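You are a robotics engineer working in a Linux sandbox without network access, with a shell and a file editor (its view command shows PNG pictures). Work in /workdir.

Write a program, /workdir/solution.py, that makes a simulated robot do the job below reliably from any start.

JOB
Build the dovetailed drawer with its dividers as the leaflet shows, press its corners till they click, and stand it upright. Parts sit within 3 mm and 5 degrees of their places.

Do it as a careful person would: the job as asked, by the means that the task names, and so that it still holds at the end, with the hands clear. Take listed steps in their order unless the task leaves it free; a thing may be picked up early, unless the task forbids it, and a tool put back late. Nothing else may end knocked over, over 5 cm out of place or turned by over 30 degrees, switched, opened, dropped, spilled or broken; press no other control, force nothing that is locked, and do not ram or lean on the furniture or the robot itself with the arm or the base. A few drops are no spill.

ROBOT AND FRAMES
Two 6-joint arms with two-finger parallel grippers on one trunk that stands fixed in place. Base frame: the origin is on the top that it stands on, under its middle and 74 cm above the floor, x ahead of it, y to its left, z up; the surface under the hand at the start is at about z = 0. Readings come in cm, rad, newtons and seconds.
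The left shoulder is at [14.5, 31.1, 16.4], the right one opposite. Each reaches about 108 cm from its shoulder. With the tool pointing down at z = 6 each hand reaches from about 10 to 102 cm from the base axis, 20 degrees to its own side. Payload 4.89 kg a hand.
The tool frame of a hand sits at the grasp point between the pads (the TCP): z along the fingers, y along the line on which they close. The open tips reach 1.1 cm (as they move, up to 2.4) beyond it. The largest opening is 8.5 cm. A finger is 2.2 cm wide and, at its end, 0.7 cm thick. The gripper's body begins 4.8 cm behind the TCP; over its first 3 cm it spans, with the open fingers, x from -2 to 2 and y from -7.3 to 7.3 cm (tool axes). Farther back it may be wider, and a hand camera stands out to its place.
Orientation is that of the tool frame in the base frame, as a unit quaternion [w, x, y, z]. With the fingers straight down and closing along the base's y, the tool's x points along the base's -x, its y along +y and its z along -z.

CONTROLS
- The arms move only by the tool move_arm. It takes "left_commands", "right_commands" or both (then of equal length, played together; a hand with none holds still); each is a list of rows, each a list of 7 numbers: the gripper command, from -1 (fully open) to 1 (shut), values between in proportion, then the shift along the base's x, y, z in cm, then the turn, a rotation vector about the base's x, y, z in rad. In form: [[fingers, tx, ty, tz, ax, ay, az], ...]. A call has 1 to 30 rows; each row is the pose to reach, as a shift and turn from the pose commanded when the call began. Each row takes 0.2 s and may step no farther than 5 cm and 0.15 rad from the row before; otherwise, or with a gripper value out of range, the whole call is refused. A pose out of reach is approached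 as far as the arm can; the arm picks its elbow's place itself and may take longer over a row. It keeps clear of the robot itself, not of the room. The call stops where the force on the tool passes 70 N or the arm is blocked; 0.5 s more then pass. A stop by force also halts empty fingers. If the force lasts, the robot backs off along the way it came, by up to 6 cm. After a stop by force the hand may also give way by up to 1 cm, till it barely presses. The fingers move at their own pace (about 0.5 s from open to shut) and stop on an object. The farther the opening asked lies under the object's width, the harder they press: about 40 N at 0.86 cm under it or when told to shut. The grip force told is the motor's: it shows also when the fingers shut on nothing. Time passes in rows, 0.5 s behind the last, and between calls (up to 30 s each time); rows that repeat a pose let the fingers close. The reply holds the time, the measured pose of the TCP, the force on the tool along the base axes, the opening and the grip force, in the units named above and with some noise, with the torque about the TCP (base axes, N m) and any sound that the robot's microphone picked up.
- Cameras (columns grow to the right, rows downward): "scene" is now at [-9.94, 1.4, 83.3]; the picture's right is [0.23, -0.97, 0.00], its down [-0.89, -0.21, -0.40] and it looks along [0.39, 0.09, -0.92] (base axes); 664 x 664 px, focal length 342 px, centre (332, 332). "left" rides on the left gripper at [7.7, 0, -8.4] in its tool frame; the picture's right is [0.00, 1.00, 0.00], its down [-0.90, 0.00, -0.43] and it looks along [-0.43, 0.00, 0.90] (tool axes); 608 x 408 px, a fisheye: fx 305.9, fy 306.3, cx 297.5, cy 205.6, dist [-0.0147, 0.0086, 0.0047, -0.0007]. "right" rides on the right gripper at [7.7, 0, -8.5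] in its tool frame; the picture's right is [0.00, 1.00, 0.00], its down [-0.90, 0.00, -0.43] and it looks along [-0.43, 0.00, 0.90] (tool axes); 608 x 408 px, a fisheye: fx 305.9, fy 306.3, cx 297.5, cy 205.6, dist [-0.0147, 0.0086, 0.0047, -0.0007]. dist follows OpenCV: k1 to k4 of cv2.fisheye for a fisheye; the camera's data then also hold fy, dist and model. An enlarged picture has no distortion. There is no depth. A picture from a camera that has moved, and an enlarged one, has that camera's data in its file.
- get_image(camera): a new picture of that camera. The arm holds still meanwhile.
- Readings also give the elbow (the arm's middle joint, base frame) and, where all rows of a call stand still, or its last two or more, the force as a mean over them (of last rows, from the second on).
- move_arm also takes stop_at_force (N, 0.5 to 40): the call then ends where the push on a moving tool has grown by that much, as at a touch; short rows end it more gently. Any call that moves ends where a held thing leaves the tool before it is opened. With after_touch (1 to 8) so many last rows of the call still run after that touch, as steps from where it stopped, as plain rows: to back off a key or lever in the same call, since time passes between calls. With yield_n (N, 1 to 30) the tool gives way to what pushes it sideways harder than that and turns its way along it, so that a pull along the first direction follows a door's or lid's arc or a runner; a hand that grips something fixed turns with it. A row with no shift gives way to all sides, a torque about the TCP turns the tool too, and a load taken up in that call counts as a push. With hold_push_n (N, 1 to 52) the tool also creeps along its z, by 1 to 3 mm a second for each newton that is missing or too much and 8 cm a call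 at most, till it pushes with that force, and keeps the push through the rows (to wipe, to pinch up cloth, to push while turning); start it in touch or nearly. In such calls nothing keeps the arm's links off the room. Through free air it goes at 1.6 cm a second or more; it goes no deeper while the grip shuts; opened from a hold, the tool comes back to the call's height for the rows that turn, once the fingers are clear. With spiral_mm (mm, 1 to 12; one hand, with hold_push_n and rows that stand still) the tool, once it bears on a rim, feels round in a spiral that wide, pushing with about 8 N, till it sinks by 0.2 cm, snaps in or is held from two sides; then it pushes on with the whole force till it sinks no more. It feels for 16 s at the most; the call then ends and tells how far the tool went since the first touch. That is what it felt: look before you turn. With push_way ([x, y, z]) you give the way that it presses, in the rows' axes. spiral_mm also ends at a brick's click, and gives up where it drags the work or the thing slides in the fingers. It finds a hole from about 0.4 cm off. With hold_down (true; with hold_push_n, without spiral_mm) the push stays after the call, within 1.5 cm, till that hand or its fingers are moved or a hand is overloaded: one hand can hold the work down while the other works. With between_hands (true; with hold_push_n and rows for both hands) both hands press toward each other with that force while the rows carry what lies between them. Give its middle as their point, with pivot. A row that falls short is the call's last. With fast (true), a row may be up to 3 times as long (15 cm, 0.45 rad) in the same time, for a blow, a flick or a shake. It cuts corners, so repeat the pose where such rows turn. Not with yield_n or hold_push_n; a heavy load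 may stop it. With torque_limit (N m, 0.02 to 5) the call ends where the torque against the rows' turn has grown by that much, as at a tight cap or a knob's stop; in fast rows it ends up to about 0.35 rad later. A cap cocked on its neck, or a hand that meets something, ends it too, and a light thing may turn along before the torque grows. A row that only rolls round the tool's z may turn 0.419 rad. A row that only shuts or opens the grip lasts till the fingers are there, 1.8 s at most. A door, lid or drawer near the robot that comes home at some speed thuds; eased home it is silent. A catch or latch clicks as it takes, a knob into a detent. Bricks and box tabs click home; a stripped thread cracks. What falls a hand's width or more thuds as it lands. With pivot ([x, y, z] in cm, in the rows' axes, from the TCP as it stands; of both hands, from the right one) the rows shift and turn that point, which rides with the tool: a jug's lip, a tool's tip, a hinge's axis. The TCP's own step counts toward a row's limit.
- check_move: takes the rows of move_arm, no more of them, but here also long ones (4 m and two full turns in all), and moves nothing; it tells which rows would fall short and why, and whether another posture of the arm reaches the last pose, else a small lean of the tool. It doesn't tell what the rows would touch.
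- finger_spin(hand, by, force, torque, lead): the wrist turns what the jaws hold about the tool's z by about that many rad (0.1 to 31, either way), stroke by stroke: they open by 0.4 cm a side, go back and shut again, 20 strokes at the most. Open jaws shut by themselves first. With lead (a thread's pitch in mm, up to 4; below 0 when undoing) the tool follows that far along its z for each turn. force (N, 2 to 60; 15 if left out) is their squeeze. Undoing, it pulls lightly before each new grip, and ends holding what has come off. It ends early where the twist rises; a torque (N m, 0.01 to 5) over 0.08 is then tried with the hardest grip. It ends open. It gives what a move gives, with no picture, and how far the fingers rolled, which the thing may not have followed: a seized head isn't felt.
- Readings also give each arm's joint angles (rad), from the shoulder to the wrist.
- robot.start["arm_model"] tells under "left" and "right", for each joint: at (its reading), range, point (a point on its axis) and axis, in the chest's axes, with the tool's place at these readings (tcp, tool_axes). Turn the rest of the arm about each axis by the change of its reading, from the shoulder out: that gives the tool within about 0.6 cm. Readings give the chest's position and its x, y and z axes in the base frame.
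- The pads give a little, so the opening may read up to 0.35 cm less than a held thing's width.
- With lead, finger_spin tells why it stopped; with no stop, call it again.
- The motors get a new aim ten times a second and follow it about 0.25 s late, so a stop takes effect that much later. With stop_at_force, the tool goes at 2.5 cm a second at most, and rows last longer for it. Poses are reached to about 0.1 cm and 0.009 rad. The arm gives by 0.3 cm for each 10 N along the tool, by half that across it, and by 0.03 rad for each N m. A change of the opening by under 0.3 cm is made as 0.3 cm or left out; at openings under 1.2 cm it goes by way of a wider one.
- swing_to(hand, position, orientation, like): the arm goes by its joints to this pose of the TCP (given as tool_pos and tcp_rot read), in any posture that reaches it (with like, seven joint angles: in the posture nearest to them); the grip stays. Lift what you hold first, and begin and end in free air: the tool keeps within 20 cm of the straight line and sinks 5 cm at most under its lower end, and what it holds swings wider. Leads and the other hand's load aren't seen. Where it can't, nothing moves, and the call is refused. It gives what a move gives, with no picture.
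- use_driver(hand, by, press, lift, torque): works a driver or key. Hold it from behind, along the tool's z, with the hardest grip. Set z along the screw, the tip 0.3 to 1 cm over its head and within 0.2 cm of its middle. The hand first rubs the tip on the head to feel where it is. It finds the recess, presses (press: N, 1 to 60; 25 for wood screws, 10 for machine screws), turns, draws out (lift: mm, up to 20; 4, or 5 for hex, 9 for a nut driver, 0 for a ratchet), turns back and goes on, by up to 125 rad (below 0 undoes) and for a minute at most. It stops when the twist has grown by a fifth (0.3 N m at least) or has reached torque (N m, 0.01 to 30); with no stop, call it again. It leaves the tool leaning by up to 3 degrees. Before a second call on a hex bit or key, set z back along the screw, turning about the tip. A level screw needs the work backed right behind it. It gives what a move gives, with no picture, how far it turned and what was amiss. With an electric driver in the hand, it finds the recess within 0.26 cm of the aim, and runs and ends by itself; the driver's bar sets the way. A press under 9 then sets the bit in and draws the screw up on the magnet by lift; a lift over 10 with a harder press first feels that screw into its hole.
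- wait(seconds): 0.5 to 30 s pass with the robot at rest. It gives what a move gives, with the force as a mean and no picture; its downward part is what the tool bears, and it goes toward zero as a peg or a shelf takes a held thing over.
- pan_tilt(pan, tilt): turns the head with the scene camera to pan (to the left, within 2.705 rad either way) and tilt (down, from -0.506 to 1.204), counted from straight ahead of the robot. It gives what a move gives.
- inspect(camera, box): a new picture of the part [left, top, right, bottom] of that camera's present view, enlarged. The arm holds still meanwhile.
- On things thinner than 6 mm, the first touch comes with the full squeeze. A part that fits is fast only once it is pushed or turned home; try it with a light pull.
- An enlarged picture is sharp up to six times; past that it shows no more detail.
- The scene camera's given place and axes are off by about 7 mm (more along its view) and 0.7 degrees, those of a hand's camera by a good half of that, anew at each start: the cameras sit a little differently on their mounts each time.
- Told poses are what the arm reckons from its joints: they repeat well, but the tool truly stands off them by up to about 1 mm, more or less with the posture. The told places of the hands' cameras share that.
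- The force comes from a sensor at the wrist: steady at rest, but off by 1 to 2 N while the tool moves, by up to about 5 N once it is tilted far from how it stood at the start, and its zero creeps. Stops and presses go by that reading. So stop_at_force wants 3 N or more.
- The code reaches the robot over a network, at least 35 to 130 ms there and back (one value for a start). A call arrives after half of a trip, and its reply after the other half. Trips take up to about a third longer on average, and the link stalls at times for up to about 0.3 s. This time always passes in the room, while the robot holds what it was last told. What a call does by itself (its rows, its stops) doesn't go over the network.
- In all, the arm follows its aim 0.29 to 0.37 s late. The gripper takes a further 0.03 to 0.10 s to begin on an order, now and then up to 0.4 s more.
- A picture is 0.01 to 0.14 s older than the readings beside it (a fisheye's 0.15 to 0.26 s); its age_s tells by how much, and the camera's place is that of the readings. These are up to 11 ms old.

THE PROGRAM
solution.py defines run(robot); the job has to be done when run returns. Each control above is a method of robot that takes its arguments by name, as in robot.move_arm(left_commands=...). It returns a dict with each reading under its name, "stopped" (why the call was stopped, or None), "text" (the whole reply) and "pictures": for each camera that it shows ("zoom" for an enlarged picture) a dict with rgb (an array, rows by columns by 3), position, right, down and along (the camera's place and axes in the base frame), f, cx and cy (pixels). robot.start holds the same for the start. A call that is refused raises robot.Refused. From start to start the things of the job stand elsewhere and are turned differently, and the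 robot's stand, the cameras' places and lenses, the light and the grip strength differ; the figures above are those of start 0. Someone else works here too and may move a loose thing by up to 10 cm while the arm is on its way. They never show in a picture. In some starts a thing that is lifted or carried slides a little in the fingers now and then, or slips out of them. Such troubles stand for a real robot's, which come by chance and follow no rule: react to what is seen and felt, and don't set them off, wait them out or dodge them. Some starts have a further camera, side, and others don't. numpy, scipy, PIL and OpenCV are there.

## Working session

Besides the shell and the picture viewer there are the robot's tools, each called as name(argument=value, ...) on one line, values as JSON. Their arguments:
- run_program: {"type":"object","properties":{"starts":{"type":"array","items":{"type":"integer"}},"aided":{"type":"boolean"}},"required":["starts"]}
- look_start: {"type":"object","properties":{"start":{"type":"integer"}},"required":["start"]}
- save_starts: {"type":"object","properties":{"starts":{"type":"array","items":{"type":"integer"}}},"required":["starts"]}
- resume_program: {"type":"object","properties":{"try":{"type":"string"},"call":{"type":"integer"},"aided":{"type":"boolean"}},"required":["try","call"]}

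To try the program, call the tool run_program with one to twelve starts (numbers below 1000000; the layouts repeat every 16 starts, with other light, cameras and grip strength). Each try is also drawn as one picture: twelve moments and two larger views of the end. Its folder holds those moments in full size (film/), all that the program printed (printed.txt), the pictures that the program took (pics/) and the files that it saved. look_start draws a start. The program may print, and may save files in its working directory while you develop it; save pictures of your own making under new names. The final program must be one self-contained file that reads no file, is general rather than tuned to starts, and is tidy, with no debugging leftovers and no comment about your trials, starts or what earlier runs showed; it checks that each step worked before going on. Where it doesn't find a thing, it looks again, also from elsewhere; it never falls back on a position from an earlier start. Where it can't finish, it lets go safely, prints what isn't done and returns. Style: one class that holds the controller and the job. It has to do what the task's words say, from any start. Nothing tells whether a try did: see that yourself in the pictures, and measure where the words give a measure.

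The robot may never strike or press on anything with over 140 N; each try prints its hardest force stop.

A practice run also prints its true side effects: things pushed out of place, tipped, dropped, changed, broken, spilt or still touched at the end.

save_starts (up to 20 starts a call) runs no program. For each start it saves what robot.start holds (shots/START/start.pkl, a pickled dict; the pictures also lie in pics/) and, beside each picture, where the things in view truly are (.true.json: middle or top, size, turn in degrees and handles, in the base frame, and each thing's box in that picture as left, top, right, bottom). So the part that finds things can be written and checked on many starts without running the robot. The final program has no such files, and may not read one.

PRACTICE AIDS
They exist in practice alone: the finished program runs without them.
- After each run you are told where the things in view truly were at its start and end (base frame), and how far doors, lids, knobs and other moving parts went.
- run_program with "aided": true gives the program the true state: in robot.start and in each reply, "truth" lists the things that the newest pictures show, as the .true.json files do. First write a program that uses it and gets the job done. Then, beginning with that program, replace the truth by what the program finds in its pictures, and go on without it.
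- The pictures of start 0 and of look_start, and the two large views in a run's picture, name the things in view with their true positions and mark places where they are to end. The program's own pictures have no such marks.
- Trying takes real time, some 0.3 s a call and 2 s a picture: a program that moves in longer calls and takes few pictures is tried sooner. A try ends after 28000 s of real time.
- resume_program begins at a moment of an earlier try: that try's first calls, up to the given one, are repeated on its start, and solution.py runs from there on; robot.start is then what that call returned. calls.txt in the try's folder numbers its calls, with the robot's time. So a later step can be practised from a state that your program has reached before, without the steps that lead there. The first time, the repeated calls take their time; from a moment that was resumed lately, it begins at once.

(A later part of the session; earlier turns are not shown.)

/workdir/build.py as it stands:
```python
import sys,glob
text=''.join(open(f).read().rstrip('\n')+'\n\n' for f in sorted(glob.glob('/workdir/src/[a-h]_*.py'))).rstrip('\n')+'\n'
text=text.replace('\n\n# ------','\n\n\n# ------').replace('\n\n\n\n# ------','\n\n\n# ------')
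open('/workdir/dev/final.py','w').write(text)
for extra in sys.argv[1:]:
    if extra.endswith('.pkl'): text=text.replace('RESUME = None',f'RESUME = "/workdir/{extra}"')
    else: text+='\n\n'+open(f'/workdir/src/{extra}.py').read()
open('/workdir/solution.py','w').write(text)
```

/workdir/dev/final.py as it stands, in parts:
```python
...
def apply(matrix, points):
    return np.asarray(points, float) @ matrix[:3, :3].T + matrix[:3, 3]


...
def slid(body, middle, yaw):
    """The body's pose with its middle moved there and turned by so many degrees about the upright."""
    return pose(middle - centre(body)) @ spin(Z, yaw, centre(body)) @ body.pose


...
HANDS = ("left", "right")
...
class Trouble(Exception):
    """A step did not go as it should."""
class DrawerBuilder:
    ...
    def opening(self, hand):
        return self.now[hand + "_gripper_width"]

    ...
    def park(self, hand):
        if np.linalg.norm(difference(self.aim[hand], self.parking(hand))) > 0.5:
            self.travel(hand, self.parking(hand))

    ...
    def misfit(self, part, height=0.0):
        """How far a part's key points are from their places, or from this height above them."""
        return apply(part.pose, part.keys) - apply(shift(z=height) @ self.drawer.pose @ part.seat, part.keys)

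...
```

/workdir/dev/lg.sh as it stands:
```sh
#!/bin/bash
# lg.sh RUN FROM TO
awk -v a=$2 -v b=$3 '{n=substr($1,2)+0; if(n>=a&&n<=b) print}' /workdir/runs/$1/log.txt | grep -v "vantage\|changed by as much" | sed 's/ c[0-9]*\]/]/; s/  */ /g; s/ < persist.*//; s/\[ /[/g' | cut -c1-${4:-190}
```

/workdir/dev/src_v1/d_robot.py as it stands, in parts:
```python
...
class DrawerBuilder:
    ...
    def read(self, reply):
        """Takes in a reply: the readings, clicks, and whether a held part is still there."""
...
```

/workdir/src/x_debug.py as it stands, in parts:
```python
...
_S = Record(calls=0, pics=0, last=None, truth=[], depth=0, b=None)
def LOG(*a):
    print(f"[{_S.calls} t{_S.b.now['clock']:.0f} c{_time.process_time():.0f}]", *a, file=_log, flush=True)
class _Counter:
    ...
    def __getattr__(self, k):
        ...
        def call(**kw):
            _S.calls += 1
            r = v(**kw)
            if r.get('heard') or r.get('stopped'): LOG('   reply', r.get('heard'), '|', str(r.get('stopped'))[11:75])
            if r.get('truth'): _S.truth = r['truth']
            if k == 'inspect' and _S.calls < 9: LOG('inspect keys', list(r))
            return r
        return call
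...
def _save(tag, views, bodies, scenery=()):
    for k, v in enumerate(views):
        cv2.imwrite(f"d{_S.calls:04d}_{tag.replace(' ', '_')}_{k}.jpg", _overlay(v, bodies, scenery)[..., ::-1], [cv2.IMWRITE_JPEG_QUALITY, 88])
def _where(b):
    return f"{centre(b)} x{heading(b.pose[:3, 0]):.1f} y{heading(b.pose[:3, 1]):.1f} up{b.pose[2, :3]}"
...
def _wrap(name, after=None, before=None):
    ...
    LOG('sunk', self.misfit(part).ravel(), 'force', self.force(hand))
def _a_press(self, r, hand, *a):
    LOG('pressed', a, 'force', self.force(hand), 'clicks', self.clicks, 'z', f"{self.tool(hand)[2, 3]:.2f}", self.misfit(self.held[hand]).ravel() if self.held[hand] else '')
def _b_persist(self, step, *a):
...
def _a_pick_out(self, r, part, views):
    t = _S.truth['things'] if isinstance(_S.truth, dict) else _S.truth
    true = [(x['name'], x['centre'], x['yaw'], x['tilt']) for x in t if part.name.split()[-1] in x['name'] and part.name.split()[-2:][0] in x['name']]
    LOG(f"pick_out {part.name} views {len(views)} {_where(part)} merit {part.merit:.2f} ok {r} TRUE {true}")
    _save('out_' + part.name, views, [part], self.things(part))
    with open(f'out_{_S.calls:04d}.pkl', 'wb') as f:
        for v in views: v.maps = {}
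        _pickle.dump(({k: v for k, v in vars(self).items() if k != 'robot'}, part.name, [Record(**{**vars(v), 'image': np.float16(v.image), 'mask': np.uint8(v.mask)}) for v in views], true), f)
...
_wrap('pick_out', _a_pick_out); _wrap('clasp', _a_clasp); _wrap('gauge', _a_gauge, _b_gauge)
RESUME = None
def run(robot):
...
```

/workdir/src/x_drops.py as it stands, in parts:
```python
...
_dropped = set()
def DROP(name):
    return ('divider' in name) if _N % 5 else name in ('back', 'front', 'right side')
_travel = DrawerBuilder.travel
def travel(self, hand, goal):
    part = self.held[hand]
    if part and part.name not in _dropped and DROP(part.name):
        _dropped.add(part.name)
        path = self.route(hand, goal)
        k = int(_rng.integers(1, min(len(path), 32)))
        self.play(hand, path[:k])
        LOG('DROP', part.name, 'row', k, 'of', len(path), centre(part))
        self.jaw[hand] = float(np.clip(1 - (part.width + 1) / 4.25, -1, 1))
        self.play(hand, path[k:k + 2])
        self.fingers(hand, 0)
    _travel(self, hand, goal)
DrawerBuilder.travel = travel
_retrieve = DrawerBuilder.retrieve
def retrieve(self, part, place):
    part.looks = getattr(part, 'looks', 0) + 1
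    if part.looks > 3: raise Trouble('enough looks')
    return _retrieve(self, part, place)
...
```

```bash
cd /workdir && python3 - <<'E'
def sub(f,a,b,n=1):
    s=open(f).read(); assert s.count(a)>=1,(f,a); open(f,'w').write(s.replace(a,b) if n==0 else s.replace(a,b,n))
X='src/x_debug.py'
sub(X,'''{_where(part)} merit {part.merit:.2f} ok {r} TRUE''','''{_where(part)} ok {r} TRUE''')
sub(X,'''self.misfit(self.held[hand]).ravel() if self.held[hand] else '')''','''self.misfit(self.held[hand]).ravel() if self.held[hand] else '')''')
sub(X,"def _a_press(self, r, hand, *a):","def _a_press(self, r, hand, *a, **k):")
sub(X,"RESUME = None","""def _a_examine(self, r, hand, part):
    LOG('examined', part.name); _save('examine_' + part.name, _S.last[0], [part])
def _a_drag(self, r, part):
    LOG('dragged', part.name, {h: self.aim[h][:3, 3] for h in HANDS})
_wrap('examine', _a_examine); _wrap('drag', _a_drag)
RESUME = None""")
sub(X,"            if k == 'inspect' and _S.calls < 9: LOG('inspect keys', list(r))\n","")
sub(X,"    true = [(x['name'], x['centre'], x['yaw'], x['tilt']) for x in t if","    true = [(x['name'], x['centre'], x['yaw'], x['tilt']) for x in t or [] if")
Y='src/x_drops.py'
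sub(Y,"    return ('divider' in name) if _N % 5 else name in ('back', 'front', 'right side')","    return name in ('left side', 'back', 'front', 'right side') if _N % 4 == 0 else 'divider' in name or _N % 4 == 3 and name == 'bottom'")
sub(Y,"    if part.looks > 3: raise","    if part.looks > 4: raise")
sub(Y,"    _travel(self, hand, goal)\n","""    if _N % 4 == 1 and (part and part.name == 'front' or not part and len(self.members) == 5 and self.clicks == 3 and abs(self.opening(hand) - 3.5) < 0.2) and len(self.members) not in _dropped:
        _dropped.add(len(self.members))
        self.site = slid(Record(pose=self.site, shape=self.members[0][0]), apply(self.site, self.members[0][0].middle) + (1, 2.5 * (-1) ** len(self.members), 0), 4)
        self.park(hand)
        raise Trouble('fake move')
    _travel(self, hand, goal)
""")
E
python3 build.py x_debug x_drops && python3 -c "import ast;ast.parse(open('solution.py').read())" && python3 -m pyflakes dev/final.py 2>/dev/null | head
```

```text
(no output)
```

run_program(starts=[64,68,72,76,65,73,66,70,78,67,75], aided=true)

```text
start 64: the program ran to its end; ended at 1226 s after 483 calls; force stops 0; side effects: none; picture: runs/043_start64/film.png
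truly, at the start (base frame, cm): left drawer side middle [31.9, 9.3, 0.7], turned 156.0 degrees; drawer bottom middle [45.2, -27.3, 9.9], turned 101.0 degrees; long divider middle [21.2, -14.1, 2.9], turned 13.0 degrees; short divider middle [22.8, -21.5, 2.9], turned 13.0 degrees; long divider middle [22.0, -17.8, 2.9], turned 13.0 degrees; short divider middle [23.7, -25.2, 2.9], turned 13.0 degrees; drawer front middle [30.4, 31.5, 1.5], turned -86.0 degrees; drawer back middle [29.2, 40.9, 0.5], turned -84.0 degrees; right drawer side middle [25.7, 57.0, 0.5], turned 140.0 degrees; drawer leaflet middle [62.9, 20.1, 13.3], turned -76.0 degrees; carpenter pencil middle [70.0, 52.0, 0.4], turned 75.0 degrees; bottom holder middle [45.0, -27.3, 1.7], turned 11.0 degrees
truly, at the end (base frame, cm): left drawer side middle [30.4, 16.0, 3.0], turned 10.0 degrees; drawer bottom middle [32.2, 7.3, 1.4], turned -170.0 degrees; long divider middle [31.7, 10.1, 3.5], turned 10.0 degrees; short divider middle [29.1, 6.7, 3.5], turned 100.0 degrees; long divider middle [32.7, 4.4, 3.5], turned 10.0 degrees; short divider middle [35.4, 7.8, 3.5], turned -80.0 degrees; drawer front middle [21.5, 5.4, 3.0], turned 10.0 degrees; drawer back middle [41.8, 8.8, 3.0], turned 10.0 degrees; right drawer side middle [33.5, -1.7, 3.0], turned 10.0 degrees
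165 s: the left side slipped out of the fingers
252 s: the back slipped out of the fingers
296 s: the back slipped out of the fingers
338 s: the fingers did not get round the back
466 s: the front slipped out of the fingers
708 s: the right side slipped out of the fingers
The drawer is built and stands upright.

start 68: the program ran to its end; ended at 898 s after 380 calls; force stops 0; side effects: trinket back was dropped, not set down; trinket side1 was dropped, not set down; trinket front was dropped, not set down; picture: runs/043_start68/film.png
truly, at the start (base frame, cm): left drawer side middle [31.4, 17.2, 0.7], turned -4.0 degrees; drawer bottom middle [45.6, -28.1, 9.9], turned 79.0 degrees; long divider middle [21.5, -11.5, 2.9], turned -22.0 degrees; short divider middle [18.7, -18.6, 2.9], turned -22.0 degrees; long divider middle [20.1, -15.0, 2.9], turned -22.0 degrees; short divider middle [17.2, -22.1, 2.9], turned -22.0 degrees; drawer front middle [29.6, 30.7, 1.5], turned -81.0 degrees; drawer back middle [27.9, 40.2, 0.5], turned -96.0 degrees; right drawer side middle [26.0, 55.1, 0.5], turned 32.0 degrees; drawer leaflet middle [69.2, 15.1, 13.3], turned -90.0 degrees; bottom holder middle [45.4, -28.1, 1.7], turned -11.0 degrees; carpenter pencil middle [70.0, 52.0, 0.4], turned 75.0 degrees; board holder middle [19.4, -16.8, 1.4], turned -112.0 degrees
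truly, at the end (base frame, cm): left drawer side middle [30.6, 19.4, 0.7], turned 5.0 degrees; drawer bottom middle [30.9, 17.8, 9.7], turned 5.0 degrees; long divider middle [21.5, -11.5, 2.9], turned -22.0 degrees; short divider middle [18.7, -18.6, 2.9], turned -22.0 degrees; long divider middle [20.1, -15.0, 2.9], turned -22.0 degrees; short divider middle [17.2, -22.1, 2.9], turned -22.0 degrees; drawer front middle [20.0, 18.5, 9.7], turned 5.0 degrees; drawer back middle [40.5, 20.3, 9.7], turned 5.0 degrees; right drawer side middle [30.6, 19.4, 18.7], turned 5.0 degrees
156 s: the left side slipped out of the fingers
206 s: the back slipped out of the fingers
329 s: the front slipped out of the fingers
570 s: the right side slipped out of the fingers
736 s: there is no free way for the right arm
758 s: there is no free way for the right arm
779 s: there is no free way for the right arm
801 s: there is no free way for the right arm
824 s: there is no free way for the right arm
845 s: there is no free way for the right arm
867 s: there is no free way for the right arm
888 s: there is no free way for the right arm
Not done: press the corners; stand the drawer upright; fit the first long divider; fit the second long divider; fit the first short divider; fit the second short divider; check the drawer

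start 72: the program ran to its end; ended at 530 s after 198 calls; force stops 0; side effects: none; picture: runs/043_start72/film.png
truly, at the start (base frame, cm): left drawer side middle [33.0, -17.6, 0.7], turned -48.0 degrees; drawer bottom middle [43.7, -47.2, 9.9], turned 92.0 degrees; long divider middle [24.2, -32.0, 2.9], turned -4.0 degrees; short divider middle [23.7, -39.6, 2.9], turned -4.0 degrees; long divider middle [24.0, -35.8, 2.9], turned -4.0 degrees; short divider middle [24.8, -43.5, 2.9], turned -4.0 degrees; drawer front middle [16.4, 10.4, 1.5], turned -88.0 degrees; drawer back middle [23.0, 19.9, 0.5], turned -93.0 degrees; right drawer side middle [25.9, 30.3, 0.5], turned 174.0 degrees; drawer leaflet middle [62.8, -11.0, 13.3], turned -97.0 degrees; bottom holder middle [43.5, -47.2, 1.7], turned 2.0 degrees; board holder middle [23.9, -37.7, 1.4], turned -94.0 degrees; carpenter pencil middle [65.0, 32.0, 0.4], turned 75.0 degrees
truly, at the end (base frame, cm): left drawer side middle [29.1, -2.9, 0.7], turned 10.0 degrees; drawer bottom middle [43.7, -47.2, 9.9], turned 92.0 degrees; long divider middle [24.2, -32.0, 2.9], turned -4.0 degrees; short divider middle [23.7, -39.6, 2.9], turned -4.0 degrees; long divider middle [24.0, -35.8, 2.9], turned -4.0 degrees; short divider middle [24.8, -43.5, 2.9], turned -4.0 degrees; drawer front middle [16.4, 10.4, 1.5], turned -88.0 degrees; drawer back middle [38.9, -1.2, 9.7], turned 10.0 degrees; right drawer side middle [25.9, 30.3, 0.5], turned 174.0 degrees; bottom holder middle [43.5, -47.2, 1.7], turned 2.0 degrees; board holder middle [23.9, -37.7, 1.4], turned -94.0 degrees
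161 s: the left side slipped out of the fingers
199 s: the left side is not where it was
287 s: the back slipped out of the fingers
432 s: the fingers did not get round the front
443 s: the fingers did not get round the front
455 s: the fingers did not get round the front
466 s: the fingers did not get round the front
478 s: the fingers did not get round the front
490 s: the fingers did not get round the front
502 s: the fingers did not get round the front
514 s: the fingers did not get round the front
Not done: fit the front; fit the bottom; fit the right side; press the corners; stand the drawer upright; fit the first long divider; fit the second long divider; fit the first short divider; fit the second short divider; check the drawer; make the corners click

start 76: the program ran to its end; ended at 1177 s after 468 calls; force stops 0; side effects: none; picture: runs/043_start76/film.png
truly, at the start (base frame, cm): left drawer side middle [46.2, -16.3, 0.7], turned -142.0 degrees; drawer bottom middle [50.9, -41.3, 9.9], turned 75.0 degrees; long divider middle [22.2, -30.2, 2.9], turned 17.0 degrees; short divider middle [24.4, -37.4, 2.9], turned 17.0 degrees; long divider middle [23.3, -33.8, 2.9], turned 17.0 degrees; short divider middle [25.5, -41.1, 2.9], turned 17.0 degrees; drawer front middle [30.7, 11.5, 1.5], turned -93.0 degrees; drawer back middle [26.6, 25.0, 0.5], turned -98.0 degrees; right drawer side middle [26.3, 36.8, 0.5], turned -16.0 degrees; drawer leaflet middle [70.1, -7.5, 13.3], turned -90.0 degrees; bottom holder middle [50.6, -41.3, 1.7], turned -15.0 degrees
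truly, at the end (base frame, cm): left drawer side middle [32.8, -4.2, 3.0], turned -10.0 degrees; drawer bottom middle [31.4, -13.0, 1.4], turned 170.0 degrees; long divider middle [32.0, -10.3, 3.5], turned 170.0 degrees; short divider middle [28.3, -12.6, 3.5], turned -100.0 degrees; long divider middle [31.0, -16.0, 3.5], turned 170.0 degrees; short divider middle [34.6, -13.7, 3.5], turned -100.0 degrees; drawer front middle [20.8, -11.2, 3.0], turned -10.0 degrees; drawer back middle [41.1, -14.8, 3.0], turned -10.0 degrees; right drawer side middle [29.7, -21.9, 3.0], turned -10.0 degrees; bottom holder middle [50.6, -41.2, 1.7], turned -15.0 degrees; board holder middle [23.8, -35.6, 1.4], turned -74.0 degrees
183 s: the left side slipped out of the fingers
268 s: the back slipped out of the fingers
384 s: the front slipped out of the fingers
614 s: the right side slipped out of the fingers
The drawer is built and stands upright.

start 65: the program ran to its end; ended at 1225 s after 509 calls; force stops 0; side effects: none; picture: runs/043_start65/film.png
truly, at the start (base frame, cm): left drawer side middle [30.3, -2.9, 0.7], turned 150.0 degrees; drawer bottom middle [60.8, -25.2, 9.9], turned 69.0 degrees; long divider middle [21.0, -24.7, 2.9], turned 19.0 degrees; short divider middle [23.4, -31.9, 2.9], turned 19.0 degrees; long divider middle [22.2, -28.3, 2.9], turned 19.0 degrees; short divider middle [24.6, -35.5, 2.9], turned 19.0 degrees; drawer front middle [21.7, 22.0, 1.5], turned -93.0 degrees; drawer back middle [37.2, 33.0, 0.5], turned -90.0 degrees; right drawer side middle [29.7, 46.4, 0.5], turned 166.0 degrees; bottom holder middle [60.6, -25.1, 1.7], turned -21.0 degrees; carpenter pencil middle [70.0, 42.0, 0.4], turned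 75.0 degrees; drawer leaflet middle [66.7, 7.1, 13.3], turned -88.0 degrees
truly, at the end (base frame, cm): left drawer side middle [34.5, 5.9, 3.0], turned 8.0 degrees; drawer bottom middle [36.1, -3.0, 1.4], turned 8.0 degrees; long divider middle [35.7, -0.1, 3.5], turned 8.0 degrees; short divider middle [32.9, -3.4, 3.5], turned 98.0 degrees; long divider middle [36.5, -5.8, 3.5], turned -172.0 degrees; short divider middle [39.2, -2.5, 3.5], turned 98.0 degrees; drawer front middle [25.3, -4.5, 3.0], turned 8.0 degrees; drawer back middle [45.7, -1.6, 3.0], turned 8.0 degrees; right drawer side middle [37.1, -12.0, 3.0], turned 8.0 degrees
264 s: fake move
580 s: fake move
684 s: the first long divider slipped out of the fingers
855 s: the second long divider slipped out of the fingers
976 s: the first short divider slipped out of the fingers
1085 s: the second short divider slipped out of the fingers
The drawer is built and stands upright.

start 73: the program ran to its end; ended at 1276 s after 531 calls; force stops 0; side effects: none; picture: runs/043_start73/film.png
truly, at the start (base frame, cm): left drawer side middle [30.2, 11.6, 0.7], turned 166.0 degrees; drawer bottom middle [49.0, -22.2, 9.9], turned 97.0 degrees; long divider middle [20.3, -14.4, 2.9], turned 1.0 degrees; short divider middle [20.5, -22.0, 2.9], turned 1.0 degrees; long divider middle [20.4, -18.2, 2.9], turned 1.0 degrees; short divider middle [20.5, -25.8, 2.9], turned 1.0 degrees; drawer front middle [37.6, 32.6, 1.5], turned -82.0 degrees; drawer back middle [31.9, 41.6, 0.5], turned -94.0 degrees; right drawer side middle [38.0, 52.8, 0.5], turned -163.0 degrees; drawer leaflet middle [64.3, 14.2, 13.3], turned -92.0 degrees; bottom holder middle [48.8, -22.3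, 1.7], turned 7.0 degrees; carpenter pencil middle [70.0, 52.0, 0.4], turned 75.0 degrees
truly, at the end (base frame, cm): left drawer side middle [32.5, 9.8, 3.0], turned 8.0 degrees; drawer bottom middle [34.0, 1.0, 1.4], turned 8.0 degrees; long divider middle [33.5, 3.8, 3.5], turned 8.0 degrees; short divider middle [30.8, 0.5, 3.5], turned -82.0 degrees; long divider middle [34.3, -1.9, 3.5], turned 8.0 degrees; short divider middle [37.1, 1.4, 3.5], turned 98.0 degrees; drawer front middle [23.3, -0.6, 3.0], turned 8.0 degrees; drawer back middle [43.7, 2.3, 3.0], turned 8.0 degrees; right drawer side middle [35.1, -8.0, 3.0], turned 8.0 degrees
258 s: fake move
567 s: fake move
672 s: the first long divider slipped out of the fingers
806 s: the second long divider slipped out of the fingers
917 s: the first short divider slipped out of the fingers
1082 s: the second short divider slipped out of the fingers
1129 s: the second short divider slipped out of the fingers
The drawer is built and stands upright.

start 66: the program ran to its end; ended at 2034 s after 809 calls; force stops 0; side effects: none; picture: runs/043_start66/film.png
truly, at the start (base frame, cm): left drawer side middle [19.2, 12.4, 0.7], turned 145.0 degrees; drawer bottom middle [53.7, -24.0, 9.9], turned 65.0 degrees; long divider middle [23.3, -14.7, 2.9], turned -27.0 degrees; short divider middle [19.9, -21.5, 2.9], turned -27.0 degrees; long divider middle [21.6, -18.1, 2.9], turned -27.0 degrees; short divider middle [18.2, -24.9, 2.9], turned -27.0 degrees; drawer front middle [29.1, 30.6, 1.5], turned -84.0 degrees; drawer back middle [32.0, 43.9, 0.5], turned -86.0 degrees; right drawer side middle [28.7, 60.7, 0.5], turned 156.0 degrees; drawer leaflet middle [66.2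, 19.6, 13.3], turned -87.0 degrees; board holder middle [20.7, -19.8, 1.4], turned -117.0 degrees
truly, at the end (base frame, cm): left drawer side middle [32.2, 16.0, 3.0], turned 11.0 degrees; drawer bottom middle [34.1, 7.2, 1.4], turned -169.0 degrees; long divider middle [30.6, 8.4, 4.5], turned 22.0 degrees; short divider middle [22.0, -10.7, 1.2], turned -98.0 degrees; long divider middle [34.6, 4.4, 3.5], turned 11.0 degrees; short divider middle [33.5, -9.7, 5.0], turned 101.0 degrees; drawer front middle [23.6, 5.1, 3.0], turned 11.0 degrees; drawer back middle [43.8, 9.1, 3.0], turned 11.0 degrees; right drawer side middle [35.7, -1.7, 3.0], turned 11.0 degrees
105 s: the front is nowhere to be seen
700 s: the first long divider slipped out of the fingers
786 s: enough looks
786 s: enough looks
786 s: enough looks
786 s: enough looks
786 s: enough looks
786 s: enough looks
786 s: enough looks
826 s: the second long divider slipped out of the fingers
1002 s: the first short divider slipped out of the fingers
1140 s: the first short divider does not go in
1212 s: the first short divider does not go in
1277 s: the first short divider does not go in
1342 s: the first short divider does not go in
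1413 s: the first short divider does not go in
1480 s: the first short divider does not go in
1533 s: the first short divider does not go in
1598 s: the second short divider slipped out of the fingers
1644 s: the fingers did not get hold of the second short divider
1656 s: the second short divider is not where it was
1793 s: the second short divider does not go in
1851 s: the second short divider does not go in
1912 s: the second short divider does not go in
1927 s: the right arm did not get through (out of reach)
1983 s: the second short divider does not go in
The drawer is built and stands upright.

start 70: the program ran to its end; ended at 1379 s after 577 calls; force stops 0; side effects: none; picture: runs/043_start70/film.png
truly, at the start (base frame, cm): left drawer side middle [31.8, 4.8, 0.7], turned 180.0 degrees; drawer bottom middle [44.7, -31.6, 9.9], turned 108.0 degrees; long divider middle [19.2, -20.6, 2.9], turned 13.0 degrees; short divider middle [20.9, -28.0, 2.9], turned 13.0 degrees; long divider middle [20.1, -24.3, 2.9], turned 13.0 degrees; short divider middle [21.8, -31.7, 2.9], turned 13.0 degrees; drawer front middle [35.3, 21.4, 1.5], turned -78.0 degrees; drawer back middle [26.9, 34.5, 0.5], turned -109.0 degrees; right drawer side middle [45.6, 49.7, 0.5], turned -29.0 degrees; drawer leaflet middle [67.2, -9.0, 13.3], turned -89.0 degrees; carpenter pencil middle [70.0, 42.0, 0.4], turned 75.0 degrees; bottom holder middle [44.5, -31.6, 1.7], turned 18.0 degrees
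truly, at the end (base frame, cm): left drawer side middle [36.0, 2.3, 3.0], turned -25.0 degrees; drawer bottom middle [32.5, -6.0, 1.4], turned 155.0 degrees; long divider middle [33.6, -3.4, 3.5], turned 155.0 degrees; short divider middle [29.5, -4.7, 3.5], turned -115.0 degrees; long divider middle [31.2, -8.7, 3.5], turned -25.0 degrees; short divider middle [35.3, -7.4, 3.5], turned 65.0 degrees; drawer front middle [22.6, -1.5, 3.0], turned -25.0 degrees; drawer back middle [41.3, -10.1, 3.0], turned -25.0 degrees; right drawer side middle [28.4, -14.1, 3.0], turned -25.0 degrees
402 s: the bottom does not sit in its place
468 s: the drawer is not where it was
774 s: the first long divider slipped out of the fingers
919 s: the second long divider slipped out of the fingers
1038 s: the first short divider slipped out of the fingers
1224 s: the second short divider slipped out of the fingers
The drawer is built and stands upright.

start 78: the program ran to its end; ended at 1764 s after 689 calls; force stops 0; side effects: none; picture: runs/043_start78/film.png
truly, at the start (base frame, cm): left drawer side middle [34.8, 12.9, 0.7], turned 162.0 degrees; drawer bottom middle [48.8, -13.2, 9.9], turned 74.0 degrees; long divider middle [20.7, 2.1, 2.9], turned -1.0 degrees; short divider middle [20.5, -5.5, 2.9], turned -1.0 degrees; long divider middle [20.6, -1.7, 2.9], turned -1.0 degrees; short divider middle [20.5, -9.3, 2.9], turned -1.0 degrees; drawer front middle [24.1, 41.5, 1.5], turned -88.0 degrees; drawer back middle [30.8, 50.7, 0.5], turned -92.0 degrees; right drawer side middle [24.8, 65.9, 0.5], turned 128.0 degrees; bottom holder middle [48.6, -13.2, 1.7], turned -16.0 degrees; drawer leaflet middle [68.0, 25.4, 13.3], turned -92.0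 degrees; board holder middle [20.6, -3.6, 1.4], turned -91.0 degrees
truly, at the end (base frame, cm): left drawer side middle [35.8, 22.1, 3.0], turned 31.0 degrees; drawer bottom middle [40.7, 14.5, 1.4], turned 31.0 degrees; long divider middle [39.2, 17.1, 3.5], turned -149.0 degrees; short divider middle [37.9, 12.9, 3.5], turned 121.0 degrees; long divider middle [42.1, 12.1, 3.5], turned 31.0 degrees; short divider middle [43.4, 16.3, 3.5], turned -59.0 degrees; drawer front middle [31.3, 9.0, 3.0], turned 31.0 degrees; drawer back middle [49.0, 19.6, 3.0], turned 31.0 degrees; right drawer side middle [45.1, 6.7, 3.0], turned 31.0 degrees
139 s: the left side is not where it was
282 s: the front has slid in the fingers
439 s: the bottom does not sit in its place
750 s: the first long divider slipped out of the fingers
786 s: the fingers did not get hold of the first long divider
810 s: the fingers did not get round the first long divider
962 s: the second long divider slipped out of the fingers
1013 s: there is no room to take the second long divider
1077 s: there is no room to take the second long divider
1241 s: the first short divider slipped out of the fingers
1400 s: the second short divider is not where it was
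1433 s: the second short divider is not where it was
1470 s: the second short divider is not where it was
1521 s: the second short divider slipped out of the fingers
1652 s: the second short divider does not go in
The drawer is built and stands upright.

start 67: the program ran to its end; ended at 1746 s after 699 calls; force stops 0; side effects: none; picture: runs/043_start67/film.png
truly, at the start (base frame, cm): left drawer side middle [32.9, -4.4, 0.7], turned -129.0 degrees; drawer bottom middle [44.2, -34.5, 9.9], turned 93.0 degrees; long divider middle [24.9, -25.2, 2.9], turned 29.0 degrees; short divider middle [28.6, -31.9, 2.9], turned 29.0 degrees; long divider middle [26.8, -28.5, 2.9], turned 29.0 degrees; short divider middle [30.5, -35.2, 2.9], turned 29.0 degrees; drawer front middle [23.8, 22.1, 1.5], turned -91.0 degrees; drawer back middle [25.3, 34.8, 0.5], turned -77.0 degrees; right drawer side middle [37.2, 46.9, 0.5], turned 172.0 degrees; drawer leaflet middle [63.3, -0.8, 13.3], turned -96.0 degrees; bottom holder middle [44.0, -34.5, 1.7], turned 3.0 degrees; board holder middle [27.7, -30.2, 1.4], turned -61.0 degrees; carpenter pencil middle [70.0, 42.0, 0.4], turned 75.0 degrees
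truly, at the end (base frame, cm): left drawer side middle [30.0, 6.5, 3.0], turned -13.0 degrees; drawer bottom middle [28.2, -2.3, 1.4], turned 167.0 degrees; long divider middle [27.6, -15.0, 5.3], turned 99.0 degrees; short divider middle [31.2, -3.1, 3.5], turned -103.0 degrees; long divider middle [27.5, -5.2, 3.5], turned -13.0 degrees; short divider middle [36.7, -16.5, 1.4], turned -117.0 degrees; drawer front middle [17.6, 0.1, 3.0], turned -13.0 degrees; drawer back middle [37.7, -4.6, 3.0], turned -13.0 degrees; right drawer side middle [25.9, -11.1, 3.0], turned -13.0 degrees; bottom holder middle [44.0, -34.5, 1.7], turned 3.0 degrees
315 s: the bottom slipped out of the fingers
636 s: the first long divider slipped out of the fingers
683 s: there is no room to take the first long divider
726 s: there is no room to take the first long divider
765 s: there is no room to take the first long divider
808 s: there is no room to take the first long divider
812 s: enough looks
815 s: enough looks
819 s: enough looks
849 s: the second long divider slipped out of the fingers
1017 s: the first short divider slipped out of the fingers
1146 s: the first short divider does not go in
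1167 s: the first short divider has slid in the fingers
1241 s: the first short divider does not go in
1267 s: the first short divider has slid in the fingers
1337 s: the first short divider does not go in
1359 s: the first short divider has slid in the fingers
1428 s: the first short divider does not go in
1481 s: the second short divider slipped out of the fingers
1516 s: the second short divider slipped out of the fingers
1664 s: the second short divider does not go in
The drawer is built and stands upright.

start 75: the program ran to its end; ended at 631 s after 252 calls; force stops 0; side effects: none; picture: runs/043_start75/film.png
truly, at the start (base frame, cm): left drawer side middle [39.6, 14.1, 0.7], turned -70.0 degrees; drawer bottom middle [43.7, -19.8, 9.9], turned 90.0 degrees; long divider middle [19.0, -13.3, 2.9], turned 33.0 degrees; short divider middle [23.1, -19.7, 2.9], turned 33.0 degrees; long divider middle [21.0, -16.5, 2.9], turned 33.0 degrees; short divider middle [25.2, -22.8, 2.9], turned 33.0 degrees; drawer front middle [34.0, 30.8, 1.5], turned -87.0 degrees; drawer back middle [25.6, 41.1, 0.5], turned -105.0 degrees; right drawer side middle [27.5, 59.1, 0.5], turned -87.0 degrees; drawer leaflet middle [66.6, 8.5, 13.3], turned -87.0 degrees; bottom holder middle [43.5, -19.8, 1.7], turned 0.0 degrees; carpenter pencil middle [70.0, 52.0, 0.4], turned 75.0 degrees; board holder middle [22.1, -18.1, 1.4], turned -57.0 degrees
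truly, at the end (base frame, cm): left drawer side middle [33.4, 15.1, 0.7], turned 20.0 degrees; drawer bottom middle [53.7, 17.8, 2.4], turned -180.0 degrees; long divider middle [19.0, -13.3, 2.9], turned 33.0 degrees; short divider middle [23.1, -19.7, 2.9], turned 33.0 degrees; long divider middle [21.0, -16.5, 2.9], turned 33.0 degrees; short divider middle [25.2, -22.8, 2.9], turned 33.0 degrees; drawer front middle [23.5, 11.4, 9.7], turned 20.0 degrees; drawer back middle [42.8, 18.5, 9.7], turned 20.0 degrees; right drawer side middle [27.5, 59.1, 0.5], turned -87.0 degrees
159 s: the left side slipped out of the fingers
392 s: the bottom slipped out of the fingers
462 s: there is no room to take the bottom
502 s: the fingertips met nothing
568 s: there is no room to take the bottom
612 s: there is no room to take the bottom
616 s: enough looks
619 s: enough looks
623 s: enough looks
Not done: fit the bottom; fit the right side; press the corners; stand the drawer upright; fit the first long divider; fit the second long divider; fit the first short divider; fit the second short divider; check the drawer; make the corners click
```

```bash
cd /workdir; dev/lg.sh 043_start72 150 168 200 | head -14; grep -a "TROUBLE there is no free" runs/043_start68/log.txt | head -1 | cut -c1-160; dev/lg.sh 043_start68 305 325 170 | tail -12; ls runs/043_start72/d016*
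```

```text
[150 t425] spot right front [16.25 10.38 0.68] x24.4 y87.1 up[-1. 0. 0.] share 0.89 seen 92
[152 t428] spot right front [16.47 10.38 0.69] x139.3 y87.0 up[-1. 0. -0.] share 0.63 seen 180
[153 t428] reply None | row 10 (right hand): the arm was blocked (forearm on something o
[153 t432] TROUBLE the fingers did not get round the front < clasp < pick_up < fetch < fit_in < attempt
[153 t432] clasp right front hold w5.6 o0 lean 45 at [17.2 10.54 4.36] along [-0.7 0.04 -0.72] opening 6.83 force [-0.92 1.33 1.48]
[156 t437] spot right front [16.35 10.38 0.7 ] x114.9 y87.1 up[-1. 0. -0.] share 0.92 seen 90
[158 t440] spot right front [16.46 10.38 0.71] x138.5 y87.0 up[-1. 0. -0.] share 0.64 seen 180
[159 t440] reply None | row 10 (right hand): the arm was blocked (forearm on something o
[159 t443] TROUBLE the fingers did not get round the front < clasp < pick_up < fetch < fit_in < attempt
[159 t443] clasp right front hold w5.6 o0 lean 45 at [17.29 10.47 4.38] along [-0.7 0.05 -0.71] opening 6.83 force [-0.89 0.59 1.68]
[162 t449] spot right front [16.42 10.41 0.71] x130.2 y87.0 up[-1. 0. -0.] share 0.88 seen 90
[164 t452] spot right front [16.47 10.37 0.72] x135.0 y87.0 up[-1. 0. -0.] share 0.65 seen 180
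[165 t452] reply None | row 10 (right hand): the arm was blocked (forearm on something o
[165 t455] TROUBLE the fingers did not get round the front < clasp < pick_up < fetch < fit_in < attempt
[293 t736 c94] TROUBLE there is no free way for the right arm < travel < travel < press_corners < attempt < persist < persist < build
[305 t758] TROUBLE there is no free way for the right arm < travel < travel < press_corners < attempt
[307 t759] spot right drawer [30.49 19.35 9.73] x4.8 y94.8 up[0. 0. 1.] share 0.79 seen 302
[315 t774] pressed (25, 3, 0.4) force [0.4 0.02 26.16] clicks 3 z 21.57 
[317 t779] TROUBLE there is no free way for the right arm < travel < travel < press_corners < attempt
[319 t781] spot right drawer [30.5 19.36 9.72] x4.8 y94.9 up[0. 0. 1.] share 0.79 seen 302
runs/043_start72/d0162_spot_front_0.jpg
runs/043_start72/d0164_spot_front_0.jpg
runs/043_start72/d0168_spot_front_0.jpg
```

```bash
cd /workdir; ls; wc -l src/*; cat build.py
```

```text
build.py
dev
pics
runs
shots
solution.py
src
start0
   594 src/a_geo.py
   172 src/b_arm.py
   117 src/c_models.py
   180 src/d_robot.py
   267 src/e_seeing.py
   240 src/f_handling.py
   219 src/g_job.py
   133 src/x_debug.py
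    40 src/x_drops.py
  1962 total
import sys,glob
text=''.join(open(f).read().rstrip('\n')+'\n\n' for f in sorted(glob.glob('/workdir/src/[a-h]_*.py'))).rstrip('\n')+'\n'
text=text.replace('\n\n# ------','\n\n\n# ------').replace('\n\n\n\n# ------','\n\n\n# ------')
open('/workdir/dev/final.py','w').write(text)
for extra in sys.argv[1:]:
    if extra.endswith('.pkl'): text=text.replace('RESUME = None',f'RESUME = "/workdir/{extra}"')
    else: text+='\n\n'+open(f'/workdir/src/{extra}.py').read()
open('/workdir/solution.py','w').write(text)
```

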